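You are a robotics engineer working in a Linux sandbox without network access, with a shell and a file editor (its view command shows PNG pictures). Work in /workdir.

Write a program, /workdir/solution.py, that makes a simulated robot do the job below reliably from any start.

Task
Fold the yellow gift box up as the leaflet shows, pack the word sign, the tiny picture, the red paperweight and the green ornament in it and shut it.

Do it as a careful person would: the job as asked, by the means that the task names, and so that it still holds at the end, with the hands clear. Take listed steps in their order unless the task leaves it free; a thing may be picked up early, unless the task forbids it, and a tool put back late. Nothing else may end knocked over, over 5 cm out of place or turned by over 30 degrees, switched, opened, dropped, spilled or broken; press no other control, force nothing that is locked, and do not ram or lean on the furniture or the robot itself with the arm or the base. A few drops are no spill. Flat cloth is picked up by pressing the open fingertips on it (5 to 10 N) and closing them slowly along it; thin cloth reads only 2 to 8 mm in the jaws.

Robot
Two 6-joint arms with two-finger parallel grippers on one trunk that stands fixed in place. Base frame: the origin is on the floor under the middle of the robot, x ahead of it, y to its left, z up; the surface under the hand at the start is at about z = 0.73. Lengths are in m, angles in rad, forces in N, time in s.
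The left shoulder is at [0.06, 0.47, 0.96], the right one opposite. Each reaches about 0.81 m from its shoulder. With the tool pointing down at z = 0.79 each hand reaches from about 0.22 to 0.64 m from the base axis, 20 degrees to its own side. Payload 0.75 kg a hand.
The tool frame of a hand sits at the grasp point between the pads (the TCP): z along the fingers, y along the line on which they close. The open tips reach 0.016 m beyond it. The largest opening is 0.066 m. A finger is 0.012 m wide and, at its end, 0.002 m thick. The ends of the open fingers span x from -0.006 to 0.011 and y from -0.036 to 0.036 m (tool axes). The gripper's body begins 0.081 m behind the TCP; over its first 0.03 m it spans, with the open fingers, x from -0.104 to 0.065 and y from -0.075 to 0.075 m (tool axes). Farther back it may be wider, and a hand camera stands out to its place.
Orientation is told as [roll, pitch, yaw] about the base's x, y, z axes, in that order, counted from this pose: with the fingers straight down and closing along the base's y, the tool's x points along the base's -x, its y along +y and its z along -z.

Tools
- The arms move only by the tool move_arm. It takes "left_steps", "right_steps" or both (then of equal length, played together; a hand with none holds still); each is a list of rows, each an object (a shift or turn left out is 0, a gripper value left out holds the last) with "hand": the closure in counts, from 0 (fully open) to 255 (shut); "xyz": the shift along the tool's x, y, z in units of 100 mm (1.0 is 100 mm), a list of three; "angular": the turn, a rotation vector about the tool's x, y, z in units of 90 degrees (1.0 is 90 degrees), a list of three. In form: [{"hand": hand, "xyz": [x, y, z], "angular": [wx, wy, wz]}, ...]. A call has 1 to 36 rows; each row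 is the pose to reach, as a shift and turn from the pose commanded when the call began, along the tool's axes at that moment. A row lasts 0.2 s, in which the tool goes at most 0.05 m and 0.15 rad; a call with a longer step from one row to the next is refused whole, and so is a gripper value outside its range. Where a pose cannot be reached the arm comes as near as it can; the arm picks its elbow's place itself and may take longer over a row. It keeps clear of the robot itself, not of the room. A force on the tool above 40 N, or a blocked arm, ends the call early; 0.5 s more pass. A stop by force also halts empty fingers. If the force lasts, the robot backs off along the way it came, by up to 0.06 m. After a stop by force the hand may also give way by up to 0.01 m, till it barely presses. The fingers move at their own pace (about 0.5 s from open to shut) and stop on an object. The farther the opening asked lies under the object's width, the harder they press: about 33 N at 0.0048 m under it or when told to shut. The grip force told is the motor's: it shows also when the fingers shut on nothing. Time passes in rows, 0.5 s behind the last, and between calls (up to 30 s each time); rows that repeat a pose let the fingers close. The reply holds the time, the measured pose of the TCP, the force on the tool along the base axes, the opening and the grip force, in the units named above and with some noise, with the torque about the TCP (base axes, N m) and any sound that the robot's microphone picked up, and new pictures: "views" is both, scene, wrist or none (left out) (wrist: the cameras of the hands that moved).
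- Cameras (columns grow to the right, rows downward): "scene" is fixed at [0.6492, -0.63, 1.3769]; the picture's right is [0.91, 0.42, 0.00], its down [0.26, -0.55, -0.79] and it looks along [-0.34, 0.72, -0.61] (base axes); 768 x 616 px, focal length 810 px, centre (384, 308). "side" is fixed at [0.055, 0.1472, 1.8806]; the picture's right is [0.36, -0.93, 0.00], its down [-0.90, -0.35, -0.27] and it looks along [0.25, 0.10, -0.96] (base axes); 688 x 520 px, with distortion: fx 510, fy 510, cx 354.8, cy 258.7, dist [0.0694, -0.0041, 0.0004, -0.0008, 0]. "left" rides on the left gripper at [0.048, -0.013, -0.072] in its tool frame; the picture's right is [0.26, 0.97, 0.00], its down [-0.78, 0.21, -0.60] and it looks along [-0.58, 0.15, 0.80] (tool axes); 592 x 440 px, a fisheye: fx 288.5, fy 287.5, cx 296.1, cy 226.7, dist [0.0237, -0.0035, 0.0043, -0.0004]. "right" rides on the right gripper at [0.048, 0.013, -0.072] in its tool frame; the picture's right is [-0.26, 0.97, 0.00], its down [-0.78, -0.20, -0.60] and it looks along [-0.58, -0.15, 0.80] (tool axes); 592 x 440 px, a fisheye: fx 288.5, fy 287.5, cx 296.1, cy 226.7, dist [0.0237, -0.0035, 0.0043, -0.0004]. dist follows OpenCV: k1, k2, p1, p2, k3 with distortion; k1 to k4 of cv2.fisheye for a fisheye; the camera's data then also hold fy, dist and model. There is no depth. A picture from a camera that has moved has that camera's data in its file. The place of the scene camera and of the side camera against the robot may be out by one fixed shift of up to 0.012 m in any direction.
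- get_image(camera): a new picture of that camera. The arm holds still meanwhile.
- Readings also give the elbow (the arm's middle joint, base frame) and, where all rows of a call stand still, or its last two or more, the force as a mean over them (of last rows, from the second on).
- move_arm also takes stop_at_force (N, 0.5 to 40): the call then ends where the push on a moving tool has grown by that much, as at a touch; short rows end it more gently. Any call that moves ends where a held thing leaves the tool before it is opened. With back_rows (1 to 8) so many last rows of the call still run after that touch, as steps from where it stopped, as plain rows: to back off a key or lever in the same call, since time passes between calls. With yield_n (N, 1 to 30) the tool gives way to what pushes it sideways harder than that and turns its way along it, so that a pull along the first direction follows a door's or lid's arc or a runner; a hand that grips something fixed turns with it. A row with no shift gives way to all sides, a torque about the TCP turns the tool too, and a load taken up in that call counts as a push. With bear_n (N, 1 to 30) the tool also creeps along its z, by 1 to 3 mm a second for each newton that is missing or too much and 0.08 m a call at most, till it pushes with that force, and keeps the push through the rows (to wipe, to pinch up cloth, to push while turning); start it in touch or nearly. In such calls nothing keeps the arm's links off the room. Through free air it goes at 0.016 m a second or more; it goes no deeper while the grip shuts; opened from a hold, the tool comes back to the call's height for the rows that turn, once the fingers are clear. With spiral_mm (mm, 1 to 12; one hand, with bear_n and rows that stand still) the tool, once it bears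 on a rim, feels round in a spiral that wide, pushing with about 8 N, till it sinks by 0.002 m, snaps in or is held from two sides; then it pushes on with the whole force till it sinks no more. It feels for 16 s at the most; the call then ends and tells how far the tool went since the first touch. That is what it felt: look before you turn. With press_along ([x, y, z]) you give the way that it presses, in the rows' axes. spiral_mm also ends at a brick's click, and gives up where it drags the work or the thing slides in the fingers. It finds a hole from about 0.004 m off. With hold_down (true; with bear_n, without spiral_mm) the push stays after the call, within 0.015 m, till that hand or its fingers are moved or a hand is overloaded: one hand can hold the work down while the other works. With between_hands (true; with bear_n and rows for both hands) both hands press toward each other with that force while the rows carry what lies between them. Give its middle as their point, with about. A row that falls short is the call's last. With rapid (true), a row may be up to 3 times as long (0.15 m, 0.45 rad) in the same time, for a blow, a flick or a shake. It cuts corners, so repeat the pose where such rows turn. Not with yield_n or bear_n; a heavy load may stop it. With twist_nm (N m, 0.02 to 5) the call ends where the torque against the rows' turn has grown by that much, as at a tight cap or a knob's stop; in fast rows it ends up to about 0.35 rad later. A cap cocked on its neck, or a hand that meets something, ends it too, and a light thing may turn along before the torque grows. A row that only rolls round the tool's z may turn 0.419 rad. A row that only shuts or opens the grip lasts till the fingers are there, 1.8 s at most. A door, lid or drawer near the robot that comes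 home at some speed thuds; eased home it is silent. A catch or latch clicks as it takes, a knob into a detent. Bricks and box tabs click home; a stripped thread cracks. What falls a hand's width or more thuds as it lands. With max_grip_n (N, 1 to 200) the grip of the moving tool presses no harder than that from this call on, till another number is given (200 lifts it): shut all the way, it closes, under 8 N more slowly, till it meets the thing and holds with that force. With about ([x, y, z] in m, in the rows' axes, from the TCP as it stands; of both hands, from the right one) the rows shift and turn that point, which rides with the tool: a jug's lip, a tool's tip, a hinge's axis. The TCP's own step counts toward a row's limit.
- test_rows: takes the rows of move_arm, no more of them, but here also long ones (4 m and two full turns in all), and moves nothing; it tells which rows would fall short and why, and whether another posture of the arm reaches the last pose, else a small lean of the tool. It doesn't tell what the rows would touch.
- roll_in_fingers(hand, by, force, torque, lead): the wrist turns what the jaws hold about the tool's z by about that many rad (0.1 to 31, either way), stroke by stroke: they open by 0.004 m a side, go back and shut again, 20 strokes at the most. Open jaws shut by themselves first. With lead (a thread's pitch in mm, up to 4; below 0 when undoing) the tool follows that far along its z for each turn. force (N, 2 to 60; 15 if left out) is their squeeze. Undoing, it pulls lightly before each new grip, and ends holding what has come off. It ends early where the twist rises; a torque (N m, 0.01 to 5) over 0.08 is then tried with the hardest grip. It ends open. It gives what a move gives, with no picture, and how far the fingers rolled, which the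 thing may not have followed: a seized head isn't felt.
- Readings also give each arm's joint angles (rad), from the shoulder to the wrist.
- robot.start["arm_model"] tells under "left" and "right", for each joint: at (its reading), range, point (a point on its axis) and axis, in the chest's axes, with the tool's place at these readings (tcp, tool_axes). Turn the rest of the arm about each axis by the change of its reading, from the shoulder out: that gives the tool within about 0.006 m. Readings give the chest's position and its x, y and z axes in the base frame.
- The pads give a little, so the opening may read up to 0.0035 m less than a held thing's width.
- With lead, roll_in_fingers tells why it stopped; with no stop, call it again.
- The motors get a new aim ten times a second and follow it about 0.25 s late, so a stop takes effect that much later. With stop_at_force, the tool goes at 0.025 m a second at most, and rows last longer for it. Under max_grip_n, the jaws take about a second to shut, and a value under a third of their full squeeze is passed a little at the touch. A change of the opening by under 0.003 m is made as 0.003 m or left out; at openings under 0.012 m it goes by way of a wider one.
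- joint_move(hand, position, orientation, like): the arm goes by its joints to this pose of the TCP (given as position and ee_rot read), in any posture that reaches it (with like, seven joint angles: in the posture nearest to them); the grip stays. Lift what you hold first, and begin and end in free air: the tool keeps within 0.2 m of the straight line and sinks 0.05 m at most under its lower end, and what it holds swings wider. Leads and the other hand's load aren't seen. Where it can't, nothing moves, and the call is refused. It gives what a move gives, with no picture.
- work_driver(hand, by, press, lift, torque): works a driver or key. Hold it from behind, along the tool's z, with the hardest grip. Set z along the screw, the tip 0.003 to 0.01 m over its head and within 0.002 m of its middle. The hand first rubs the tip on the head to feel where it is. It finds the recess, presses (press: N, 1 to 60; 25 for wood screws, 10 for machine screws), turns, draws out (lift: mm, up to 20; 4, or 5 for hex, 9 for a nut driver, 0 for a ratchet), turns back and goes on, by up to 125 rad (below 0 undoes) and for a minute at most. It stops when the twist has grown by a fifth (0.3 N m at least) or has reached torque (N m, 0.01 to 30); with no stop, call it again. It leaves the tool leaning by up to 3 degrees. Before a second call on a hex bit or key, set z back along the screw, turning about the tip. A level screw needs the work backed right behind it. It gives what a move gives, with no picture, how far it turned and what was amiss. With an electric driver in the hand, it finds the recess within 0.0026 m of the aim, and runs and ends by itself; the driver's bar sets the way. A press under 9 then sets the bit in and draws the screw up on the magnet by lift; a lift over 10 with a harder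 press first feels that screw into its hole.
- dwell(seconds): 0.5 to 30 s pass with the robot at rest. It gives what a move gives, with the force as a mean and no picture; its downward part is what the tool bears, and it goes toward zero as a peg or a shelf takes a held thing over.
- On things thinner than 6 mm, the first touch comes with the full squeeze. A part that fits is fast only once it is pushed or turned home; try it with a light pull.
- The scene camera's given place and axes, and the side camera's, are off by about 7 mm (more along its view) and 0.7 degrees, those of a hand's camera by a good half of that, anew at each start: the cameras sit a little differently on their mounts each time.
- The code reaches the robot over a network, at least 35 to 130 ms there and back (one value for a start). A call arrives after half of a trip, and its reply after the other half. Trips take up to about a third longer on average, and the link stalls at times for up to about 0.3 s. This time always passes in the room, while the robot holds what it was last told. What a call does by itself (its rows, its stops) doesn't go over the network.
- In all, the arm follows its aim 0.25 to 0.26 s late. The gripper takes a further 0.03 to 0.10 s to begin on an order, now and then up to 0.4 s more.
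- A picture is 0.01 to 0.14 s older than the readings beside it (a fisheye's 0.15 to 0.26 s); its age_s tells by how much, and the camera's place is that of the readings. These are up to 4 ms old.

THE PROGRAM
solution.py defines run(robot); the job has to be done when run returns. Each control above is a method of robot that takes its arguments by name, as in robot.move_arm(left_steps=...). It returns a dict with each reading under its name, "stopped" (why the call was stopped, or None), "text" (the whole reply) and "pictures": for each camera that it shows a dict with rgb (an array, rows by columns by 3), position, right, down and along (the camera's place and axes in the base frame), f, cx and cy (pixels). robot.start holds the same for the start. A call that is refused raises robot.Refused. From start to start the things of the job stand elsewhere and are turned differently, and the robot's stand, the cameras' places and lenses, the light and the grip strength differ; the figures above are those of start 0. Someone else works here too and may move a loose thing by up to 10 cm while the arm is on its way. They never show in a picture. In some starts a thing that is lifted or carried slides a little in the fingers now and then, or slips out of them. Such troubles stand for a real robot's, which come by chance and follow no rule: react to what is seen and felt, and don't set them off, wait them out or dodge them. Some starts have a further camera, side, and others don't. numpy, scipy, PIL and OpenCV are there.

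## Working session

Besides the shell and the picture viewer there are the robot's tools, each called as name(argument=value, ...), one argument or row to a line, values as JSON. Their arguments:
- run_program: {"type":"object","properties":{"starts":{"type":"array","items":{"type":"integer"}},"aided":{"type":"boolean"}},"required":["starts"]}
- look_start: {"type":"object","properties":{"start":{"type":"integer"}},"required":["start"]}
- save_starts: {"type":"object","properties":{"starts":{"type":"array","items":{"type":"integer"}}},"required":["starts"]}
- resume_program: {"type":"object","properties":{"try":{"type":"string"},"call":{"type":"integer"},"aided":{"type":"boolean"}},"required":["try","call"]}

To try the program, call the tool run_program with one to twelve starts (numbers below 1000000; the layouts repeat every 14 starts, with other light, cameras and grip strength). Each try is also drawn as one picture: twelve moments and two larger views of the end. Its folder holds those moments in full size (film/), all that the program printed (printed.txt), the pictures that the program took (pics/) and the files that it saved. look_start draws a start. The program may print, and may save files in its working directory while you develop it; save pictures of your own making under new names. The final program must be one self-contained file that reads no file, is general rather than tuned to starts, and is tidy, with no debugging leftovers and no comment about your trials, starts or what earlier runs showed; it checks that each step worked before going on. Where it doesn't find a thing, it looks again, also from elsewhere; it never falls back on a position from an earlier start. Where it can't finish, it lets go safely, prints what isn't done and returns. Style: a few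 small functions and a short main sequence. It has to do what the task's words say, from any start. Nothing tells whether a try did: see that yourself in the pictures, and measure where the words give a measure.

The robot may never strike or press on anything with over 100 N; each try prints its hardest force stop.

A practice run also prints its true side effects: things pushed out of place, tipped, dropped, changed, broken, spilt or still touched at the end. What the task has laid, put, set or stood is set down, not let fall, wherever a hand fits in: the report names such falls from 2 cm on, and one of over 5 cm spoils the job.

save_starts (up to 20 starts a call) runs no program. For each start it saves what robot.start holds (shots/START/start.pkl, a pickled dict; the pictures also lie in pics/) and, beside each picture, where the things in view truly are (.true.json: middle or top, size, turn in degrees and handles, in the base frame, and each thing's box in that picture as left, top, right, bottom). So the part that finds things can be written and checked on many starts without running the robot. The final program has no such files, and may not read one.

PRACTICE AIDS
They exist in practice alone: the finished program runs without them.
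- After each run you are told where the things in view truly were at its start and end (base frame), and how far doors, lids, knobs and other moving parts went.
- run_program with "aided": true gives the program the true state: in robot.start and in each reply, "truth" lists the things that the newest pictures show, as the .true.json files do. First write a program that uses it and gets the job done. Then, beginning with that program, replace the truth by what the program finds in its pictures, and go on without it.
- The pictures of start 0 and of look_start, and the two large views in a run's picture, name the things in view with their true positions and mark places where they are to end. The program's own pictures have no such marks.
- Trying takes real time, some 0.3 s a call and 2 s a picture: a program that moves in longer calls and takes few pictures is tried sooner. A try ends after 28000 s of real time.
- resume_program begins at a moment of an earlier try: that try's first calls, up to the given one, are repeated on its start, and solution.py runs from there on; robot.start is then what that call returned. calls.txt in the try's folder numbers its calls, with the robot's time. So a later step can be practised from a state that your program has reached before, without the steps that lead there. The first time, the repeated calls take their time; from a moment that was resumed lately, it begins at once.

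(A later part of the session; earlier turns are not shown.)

```bash
cd /workdir && wc -l src/*.py
```

```text
  131 src/p1.py
  236 src/p2.py
  132 src/p3.py
  269 src/p4.py
   82 src/p5.py
  320 src/p6.py
  212 src/p7.py
  340 src/p8.py
   65 src/p9.py
 1787 total
```

```bash
cd /workdir && cat src/p1.py src/p2.py src/p3.py
```

```text
"""Folds the gift box as its leaflet shows, packs the four gifts in it and shuts it.

Poses are 4x4 matrices in the base frame, in m. Points on the box, the gifts and the fingers are in mm,
and crease angles in degrees. The box's frame lies under the middle of its base, with y towards the lid.
"""
import re
from collections import namedtuple
from contextlib import suppress
from itertools import product

import cv2
import numpy as np
from numpy.linalg import inv, norm
from scipy.ndimage import distance_transform_edt, gaussian_filter, gaussian_filter1d, map_coordinates, maximum_filter1d
from scipy.spatial import cKDTree
from scipy.spatial.transform import Rotation

X, Y, Z = np.eye(3)
TABLE = 0.73


class Trouble(Exception):
    """Something did not go as planned."""


# ---------------------------------------------------------------- geometry

def sin(degrees):
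    return np.sin(np.radians(degrees))


def cos(degrees):
    return np.cos(np.radians(degrees))


def unit(v):
    return np.asarray(v, float) / norm(v)


def turn(axis, degrees):
    """The rotation about a unit axis."""
    K = np.array([[0, -axis[2], axis[1]], [axis[2], 0, -axis[0]], [-axis[1], axis[0], 0]])
    return np.eye(3) + sin(degrees) * K + (1 - cos(degrees)) * K @ K


def rotvec(R):
    return Rotation.from_matrix(R).as_rotvec()


def pose(position, axes=np.eye(3)):
    T = np.eye(4)
    T[:3, :3], T[:3, 3] = axes, position
    return T


def twist(six):
    return pose(six[:3], Rotation.from_rotvec(six[3:]).as_matrix())


def apply(T, points):
    return np.asarray(points) @ T[:3, :3].T + T[:3, 3]


def moved(T, mm):
    return pose(np.asarray(mm) / 1000) @ T


def backed(T, mm):
    """The tool's pose drawn back along its fingers."""
    return moved(T, -T[:3, 2] * mm)


def blend(A, B, share):
    step = Rotation.from_rotvec(share * rotvec(A[:3, :3].T @ B[:3, :3])).as_matrix()
    return pose(A[:3, 3] * (1 - share) + B[:3, 3] * share, A[:3, :3] @ step)


def gap(A, B):
    """The distance (m) and the angle (rad) between two poses."""
    return norm(A[:3, 3] - B[:3, 3]), norm(rotvec(A[:3, :3].T @ B[:3, :3]))


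def aim(fingers, back):
    """Tool axes with the fingers along one direction and the hand's bulky side towards another."""
    z = unit(fingers)
    x = -unit(back - (back @ z) * z)
    return np.array([x, np.cross(z, x), z]).T


def lean(way, tilt, back=None):
    """Tool axes with the fingers tilted from straight down towards a level direction."""
    return aim(unit(way) * sin(tilt) - Z * cos(tilt), way if back is None else back)


def block(*spans, step=12):
    """Points on the faces of a cuboid."""
    axes = [np.linspace(low, high, int((high - low) / step) + 2) for low, high in spans]
    points = np.stack(np.meshgrid(*axes), -1).reshape(-1, 3)
    return points[((points == points.min(0)) | (points == points.max(0))).any(1)]


def cloud(*parts):
    return cKDTree(np.vstack([np.zeros(3), *parts]))


def distance(things, points):
    """How near (mm, 60 at the most) the points come to a cloud."""
    return min(things.query(points, distance_upper_bound=0.06)[0].min(), 0.06) * 1000


class Frame:
    """A frame that lies on the table."""

    def __init__(self, x, y, yaw):
        self.x, self.y, self.yaw = x, y, yaw
        self.T = pose([x, y, TABLE], turn(Z, yaw))

    def point(self, mm):
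        return apply(self.T, np.asarray(mm) / 1000)

    def way(self, v):
        return self.T[:3, :3] @ v

    def local(self, points):
        return apply(inv(self.T), points) * 1000

    def tool(self, mm, axes, finger):
        """The tool's pose, with these axes, that puts a point of the fingers at a point of the frame."""
        return self.T @ pose((np.asarray(mm) - axes @ finger) / 1000, axes)


# ---------------------------------------------------------------- the arms

HANDS = {'left': -1, 'right': 1}
DOWN = np.diag([-1.0, 1, -1])
OPEN = 66
TIP = np.array([0, 0, 16.0])
LIMITS = np.array([[-3.04, 3.04], [-1.8, 1.22], [0.45, 3.1], [-3.04, 3.04], [0.03, 2.19], [-3.04, 3.04]])
STIFFNESS = np.array([70, 280, 330, 32, 130, 30.0])  # N m per rad
# How far the joints stay behind their orders (rad), as a constant and per m of reach.
SAG = np.array([[0, 22, -13, 0, 8, 0], [0, -60, 35, 0, -20, 0]]) / 1000
DEADBAND = np.array([[1.4, 3.5, 7.5, 3.7, 3.2, 1.5], [0, 23, 0, 0, 0, 0]]) / 1000
# The robot's own shelf lies behind this x and below this z.
SHELF = 0.175, 0.85
FINGER = np.array([(x * (6 + 21 * min(t, 1)), y, 16 - 64 * t) for t in np.arange(0, 1.45, 0.12)
                   for x in (-1, 0, 1) for y in (4 * min(t, 1), 2 + 26 * min(t, 1))])
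PALM = np.vstack([block((-22, 18), (-77, 77), (-100, -75)), block((-40, 22), (-32, 32), (-230, -100), step=16),
                  block((-120, -40), (-23, 23), (-140, -96), step=16), block((18, 65), (-22, 22), (-95, -70), step=16)])
FOREARM = np.array([(cos(a), sin(a)) for a in range(0, 360, 45)]) * 0.03


def wrapped(angle):
    return (angle + np.pi) % (2 * np.pi) - np.pi


def toe(axes, across=0.0):
    """The lowest point of the shut fingertips, or of the one whose inner face is that far from the middle."""
    return np.array([-6 * np.clip(axes[2, 0] * 20, -1, 1), across or -2 * np.clip(axes[2, 1] * 5, -1, 1), 16])


def fingertip(axes, way, opening):
    """The tip of the finger that lies towards a direction."""
    return np.array([0, opening / 2 * np.sign(axes[:, 1] @ way), 16])


class Arm:
    """One arm: its shape, its errors, where it is, and what it must be told to get somewhere."""

    def __init__(self, name, reply):
        self.name, self.side = name, HANDS[name]
        self.shoulder = np.array([0.06, -0.47 * self.side, 0.96])
        self.offset, self.mount = np.zeros((2, 6))  # errors of the joints' readings and of the camera's place
        self.bias, self.sag, self.heading, self.load = np.zeros((4, 6))
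        self.read(reply)
        self.command, self.goal, self.grip, self.astray = self.reading, self.q, OPEN, False

    def read(self, reply):
        name = self.name
        self.reading = pose(reply[name + '_position'], Rotation.from_euler('xyz', reply[name + '_ee_rot']).as_matrix() @ DOWN)
        self.opening, self.force = reply[name + '_opening'] * 1000, norm(reply[name + '_wrist_force'])
        self.q = np.delete(reply[name + '_joint angles'], 2)
        try:
            finer = self.joints(self.reading, self.q)
        except Trouble:
            return
        if np.abs(finer - self.q).max() < 0.01:
            self.q = finer

    def chain(self, q):
        """The tool's pose at these joint angles, a point on each joint's axis, and the axes."""
        place, R, points, axes = self.shoulder, np.eye(3), [], []
        roll = Z * self.side
        for axis, angle, link in zip((roll, Y, Y, roll, Y, roll), np.degrees(q), (0 * Z, X * 0.06 + Z * 0.3, Z * 0.3, 0 * Z, 0 * Z, Z * 0.2)):
            points.append(place)
            axes.append(R @ axis)
            R = R @ turn(axis, angle)
            place = place + R @ link
        return pose(place, R), np.array(points), np.array(axes)

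    def joints(self, T, near=None):
        """The joint angles that give a pose."""
        wrist = T[:3, 3] - 0.2 * T[:3, 2] - self.shoulder
        far, upper, bend = norm(wrist), np.hypot(0.06, 0.3), np.arctan2(0.06, 0.3)
        if far > upper + 0.299:
            raise Trouble('the %s hand does not reach' % self.name)
        swing = np.arctan2(wrist[1], wrist[0])
        lift = np.arctan2(norm(wrist[:2]), wrist[2]) - np.arccos((upper ** 2 + far ** 2 - 0.09) / (2 * upper * far)) - bend
        elbow = np.pi - np.arccos((upper ** 2 + 0.09 - far ** 2) / (0.6 * upper)) + bend
        M = (turn(Z, np.degrees(swing)) @ turn(Y, np.degrees(lift + elbow))).T @ T[:3, :3]
        first, pitch, last = np.arctan2(M[1, 2], M[0, 2]), np.arccos(np.clip(M[2, 2], -1, 1)), np.arctan2(M[2, 1], -M[2, 0])
        postures = [np.array([self.side * swing, lift, elbow, self.side * wrapped(first + flip), pitch * np.cos(flip),
                              self.side * wrapped(last + flip)]) for flip in (0, np.pi)]
        return postures[0] if near is None else min(postures, key=lambda q: np.abs(wrapped(q - near)).sum())

    @property
    def pose(self):
        return self.chain(self.q + self.offset)[0]

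    def point(self, finger):
        return apply(self.pose, np.asarray(finger) / 1000)

    def hull(self, q=None, opening=None):
        """Points on both fingers, the palm and the forearm; as they stand now, unless told otherwise."""
        T, points, axes = self.chain(self.q + self.offset if q is None else q)
        finger = FINGER + Y * (self.opening if opening is None else opening) / 2
        forearm = np.linspace(points[2], points[3], 14)[:, None] + FOREARM @ [axes[2], np.cross(axes[2], axes[3])]
        return [apply(T, part / 1000) for part in (finger, finger * (1, -1, 1), PALM)] + [forearm.reshape(-1, 3)]

    def sweep(self, poses, opening):
        """The arm's hulls at the poses, and the room (mm) left to its limits, the table and the shelf."""
        try:
            Q = np.array([self.joints(T) for T in poses])
        except Trouble:
            return None, -np.inf
        slack = min((Q - LIMITS[:, 0]).min(), (LIMITS[:, 1] - Q).min(), 1.5 - np.abs(np.diff(Q, axis=0)).max(initial=0))
        if slack < 0:
            return None, -np.inf
        hulls = np.array([np.vstack(self.hull(q, opening)) for q in Q])
        shelf = np.maximum(hulls[..., 0] - SHELF[0], hulls[..., 2] - SHELF[1]).min()
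        return hulls, min(slack * 150, shelf * 1000, (hulls[:, 2 * len(FINGER):, 2].min() - TABLE) * 1000)

    def orders(self, poses, forces=None, finger=TIP):
        """Joint orders that take the true tool through the poses while a point of the fingers exerts the forces."""
        q, before, orders = self.q if forces is None else self.goal, self.load, []
        for i, T in enumerate(poses):
            last, q = q, self.joints(T, q + self.offset) - self.offset
            _, points, axes = self.chain(q)
            if forces is None:
                self.load = before * max(0, 1 - (i + 1) / min(3, len(poses)))
            else:
                self.load = np.cross(axes, apply(T, finger / 1000) - points) @ forces[i] / STIFFNESS
            reach = np.array([1, norm((points[4] - points[0])[:2])])
            self.heading = np.clip(self.heading + (q - last) / 0.0012, -1, 1)
            self.sag = reach @ SAG + self.bias
            orders.append(q + self.load + self.sag + self.heading * (reach @ DEADBAND))
        self.goal = q
        return orders

    def row(self, T):
        step = inv(self.command) @ T
        return dict(hand=int(round(255 * (1 - self.grip / OPEN))), xyz=(step[:3, 3] * 10).tolist(),
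                    angular=(rotvec(step[:3, :3]) / (np.pi / 2)).tolist())


class Rig:
    """Moves both arms."""

    def __init__(self, robot):
        self.robot, self.heard, self.slipped = robot, '', False
        self.left, self.right = self.arms = [Arm(name, robot.start) for name in HANDS]

    def other(self, arm):
        return self.right if arm is self.left else self.left

    def call(self, control, **arguments):
        try:
            reply = getattr(self.robot, control)(**arguments)
        except self.robot.Refused as refusal:
            raise Trouble('a move was refused: %s' % refusal)
        self.heard += ' '.join(re.findall('heard: .*', reply['text']))
        if control != 'get_image':
            for arm in self.arms:
                arm.read(reply)
        return reply

    def play(self, orders, **options):
        """Sends joint orders, {arm: [q, ...]}, as rows."""
        rows, last = [], {arm: arm.command for arm in orders}
        for i in range(max(map(len, orders.values()))):
            new = {arm: arm.chain(Q[min(i, len(Q) - 1)])[0] for arm, Q in orders.items()}
            count = int(max(max(np.divide(gap(last[arm], new[arm]), (0.048, 0.145))) for arm in orders)) + 1
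            rows += [{arm: blend(last[arm], new[arm], (k + 1) / count) for arm in orders} for k in range(count)]
            last = new
        while rows:
            sent, rows = rows[:36], rows[36:]
            reply = self.call('move_arm', **{arm.name + '_steps': [arm.row(row[arm]) for row in sent] for arm in orders}, **options)
            for arm in orders:
                arm.command = sent[-1][arm]
            rows = self.unplayed(reply, sent) + rows

    def unplayed(self, reply, sent):
        """The rows that are to be sent again because a call ended early."""
        if 'out of reach' in reply['text']:
            for arm in sent[0]:
                arm.command, arm.load, arm.astray = arm.chain(arm.q + arm.sag)[0], np.zeros(6), True
            raise Trouble('a hand fell short')
        if not reply['stopped']:
            return []
        for arm in self.arms:
            if arm in sent[0]:
                arm.command, arm.load = arm.reading, np.zeros(6)
            else:
                arm.astray = True
        if 'left the tool' not in reply['stopped']:
            raise Trouble('a hand was stopped by force')
        self.slipped = True
        rest = sent[int(re.search(r'row (\d+)', reply['stopped']).group(1)) - 1:]
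        return [{arm: blend(arm.command, T, share) for arm, T in rest[0].items()} for share in (0.33, 0.67)] + rest

    def go(self, arm, *poses, step=15, grip=None, rest=1, free=True, **options):
        """Moves along straight lines, step mm to a row. Where the hand ends free, the miss corrects later orders."""
        path = [arm.pose]
        for T in poses:
            last = path[-1]
            count = max(1, int(np.ceil(max(np.divide(gap(last, T), (step / 1000, min(0.1, step * 0.008)))) - 1e-6)))
            path += [blend(last, T, (i + 1) / count) for i in range(count)]
        if step > 6:
            path[-1:] = [blend(*path[-2:], share) for share in (0.6, 0.9, 1)]
        if grip is not None:
            arm.grip = min(grip, OPEN)
        start, Q = arm.q, arm.orders(path[1:])
        self.play({arm: Q + Q[-1:] * rest}, **options)
        if free and rest:
            arm.bias = arm.bias + np.clip(arm.goal - arm.q, -0.007, 0.007) * np.where(np.abs(arm.q - start) > 0.004, 0.45, 0.15)

    def bear(self, arm, poses, forces, finger=TIP, **options):
        """Moves a row to a pose, with the forces."""
        Q = arm.orders(poses, forces, finger)
        self.play({arm: Q + Q[-1:]}, **options)

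    def regain(self, arm):
        """Gives an arm whose command is in doubt a known one again."""
        arm.astray = False
        self.call('joint_move', hand=arm.name, position=arm.command[:3, 3].tolist(), like=np.insert(arm.q, 2, 0).tolist(),
                  orientation=Rotation.from_matrix(arm.command[:3, :3] @ DOWN).as_euler('xyz').tolist())

    def wait(self, seconds):
        self.call('dwell', seconds=seconds)


class Strut:
    """A hand that keeps its place along one direction by pushing as hard as that takes."""

    def __init__(self, arm, finger, way):
        self.arm, self.finger, self.way, self.force, self.target = arm, finger, way, 0.0, None

    def orders(self, T, extra=0):
        self.target = apply(T, self.finger / 1000)
        return self.arm.orders([T] * 3, [self.way * self.force + extra] * 3, self.finger)

    def learn(self):
        _, points, axes = self.arm.chain(self.arm.q)
        place = self.arm.point(self.finger)
        give = ((np.cross(axes, place - points) @ self.way) ** 2 / STIFFNESS).sum()
        self.force = np.clip(self.force + 0.8 * ((self.target - place) @ self.way) / give, 0, 14)


# ---------------------------------------------------------------- the box

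CARD = 3.0
Panel = namedtuple('Panel', 'parent crease way outline')


def make_panels():
    """The flat blank: each panel's parent, a point of its crease, the way it extends from there, and its outline."""
    middle = {
        'base': (None, (0, 0), Y, [(85.5, -70.6), (85.5, 70.6)]),
        'front': ('base', (0, -70.6), -Y, [(85.5, -70.6), (85.5, -109.5)]),
        'top': ('front', (0, -109.5), -Y, [(82.5, -109.5), (82.3, -116.4)]),
        'inner': ('top', (0, -116.4), -Y, [(82.3, -116.4), (81.3, -154.9), (65.5, -154.9), (63, -157.4), (31.5, -157.4), (29, -154.9)]),
        'back': ('base', (0, 70.6), Y, [(85.5, 70.6), (85.5, 109.7)]),
        'lid': ('back', (0, 109.7), Y, [(81.2, 109.7), (81.2, 241)]),
        'tuck': ('lid', (0, 241), Y, [(76.2, 241), (65.3, 273)])}
    paired = {
        'side': ('base', (85.5, 0), X, [(85.5, -67.2), (125, -67.2), (125, 67.2), (85.5, 67.2)]),
        'front ear': ('%s side', (0, -67.2), -Y, [(88.5, -67.2), (88.5, -117.9), (113.6, -117.9), (123, -97), (123, -67.2)]),
        'back ear': ('%s side', (0, 67.2), Y, [(88.5, 67.2), (88.5, 114.4), (113.2, 114.4), (123, 94), (123, 67.2)]),
        'wing': ('lid', (81.2, 0), X, [(81.2, 115), (90.8, 118.5), (100.1, 128.2), (107.1, 139.4), (112.5, 151.5), (112.5, 223.4), (81.2, 235.7)])}
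    panels = {name: Panel(parent, np.array([*crease, CARD / 2]), way, np.array(half + [(-x, y) for x, y in half[::-1]]))
              for name, (parent, crease, way, half) in middle.items()}
    for (hand, s), (name, (parent, crease, way, outline)) in product(HANDS.items(), paired.items()):
        panels[hand + ' ' + name] = Panel(parent.replace('%s', hand), np.array([*crease, CARD / 2]) * (s, 1, 1), way * (s, 1, 1),
                                          np.array(outline) * (s, 1))
    return panels


PANELS = make_panels()
NAMES = list(PANELS)
SIDES = 'right side', 'left side'


def make_edges():
    """Points on all edges of both faces: their panel, place, direction, way into the panel, and crease (-1 on a cut edge)."""
    rows = []
    for name, panel in PANELS.items():
        spin = np.sign(cv2.contourArea(np.float32(panel.outline), True))
        for a, b in zip(panel.outline, np.roll(panel.outline, -1, 0)):
            along = np.r_[unit(b - a), 0]
            for p in np.linspace(a, b, 2 * int(np.ceil(norm(b - a) / 4)) + 1)[1::2]:
                joined = [other for other in NAMES if other != name
                          and cv2.pointPolygonTest(np.float32(PANELS[other].outline), tuple(p), True) > -0.2]
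                crease = NAMES.index(name if joined[0] == panel.parent else joined[0]) if joined else -1
                rows += [(NAMES.index(name), (*p, z), along, spin * np.cross(Z, along), crease) for z in (0, CARD)]
    return [np.array(column) for column in zip(*rows)]


OWNER, FLAT, ALONG, INWARD, CREASE = make_edges()
STENCILS = [cv2.erode(cv2.fillPoly(np.zeros((600, 600), np.uint8), [np.int32((panel.outline + 300) * 8 + 0.5)], 1, shift=3),
                      np.ones((2, 2), np.uint8)) for panel in PANELS.values()]


def folded(angles):
    """Where each panel is (mm, box frame) at these crease angles."""
    places = {'base': np.eye(4)}
    for name in NAMES[1:]:
        parent, crease, way, _ = PANELS[name]
        R = turn(np.cross(way, Z), angles.get(name, 0))
        places[name] = places[parent] @ pose(crease - R @ crease, R)
    return places


def side_of(name):
    return HANDS.get(name.split()[0], 0)


class Box(Frame):
    """Where the box lies and how far each of its creases is folded."""

    def __init__(self, x, y, yaw, angles):
        super().__init__(x, y, yaw)
        self.angles = {**dict.fromkeys(NAMES, 0), **angles}

    def bent(self, angles):
        return Box(self.x, self.y, self.yaw, {**self.angles, **angles})

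    def at(self, x, y, yaw):
        return Box(x, y, yaw, self.angles)

    def edges(self, shift=0.0):
        """The edge points, shifted along their edges, and which of them show as edges."""
        places = np.array(list(folded(self.angles).values()))[OWNER]
        bend = np.array([self.angles[name] for name in NAMES] + [0])[CREASE]
        flat = FLAT + shift * ALONG + INWARD * (FLAT[:, 2] / 2 * np.tan(np.radians(np.clip(bend, 0, 120)) / 2))[:, None]
        return self.point(np.einsum('nij,nj->ni', places[:, :3, :3], flat) + places[:, :3, 3]), (CREASE < 0) | (bend > 25)

    def faces(self):
        """The outlines of both faces of each panel."""
        return [self.point(apply(M, np.insert(panel.outline, 2, z, 1)))
                for M, panel in zip(folded(self.angles).values(), PANELS.values()) for z in (0, CARD)]

    def standing(self, spared=()):
        """Points on what stands up from the table, leaving out the spared panels."""
        points = self.edges()[0]
        return points[(points[:, 2] > TABLE + 0.012) & ~np.isin(OWNER, [NAMES.index(name) for name in spared])]

    def in_sight(self, eye, points):
        """Which of the points no panel hides from the eye."""
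        seen = np.ones(len(points), bool)
        for M, stencil in zip(folded(self.angles).values(), STENCILS):
            start, ends = apply(inv(M), self.local(points)), apply(inv(M), self.local(eye))
            t = (CARD / 2 - start[:, 2]) / (ends[2] - start[:, 2] + 1e-9)
            u, v = np.clip((start + t[:, None] * (ends - start))[:, :2] + 300.5, 0, 599).astype(int).T
            seen &= ~((t > 0) & (t < 1) & (stencil[v, u] > 0))
        return seen

    def tipped(self, y, degrees):
        """The move that tips the box about its line at y, so that the other end rises."""
        T = self.T @ pose(Y * y / 1000)
        return T @ pose(0, turn(X, -np.sign(y) * degrees)) @ inv(T)


class Flap:
    """A flap whose parent lies on the table, seen at one place along its crease."""

    def __init__(self, name, along):
        panel = PANELS[name]
        self.inward, self.along = -panel.way, np.abs(np.cross(Z, panel.way))
        self.crease = panel.crease + self.along * along
        self.length = ((panel.outline - panel.crease[:2]) @ panel.way[:2]).max()

    def out(self, angle):
        """The way from the crease to the free edge."""
        return Z * sin(angle) - self.inward * cos(angle)

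    def under(self, angle, radius):
        """A point of the face that lay on the table."""
        return self.crease + self.out(angle) * radius - self.out(angle + 90) * CARD / 2
```

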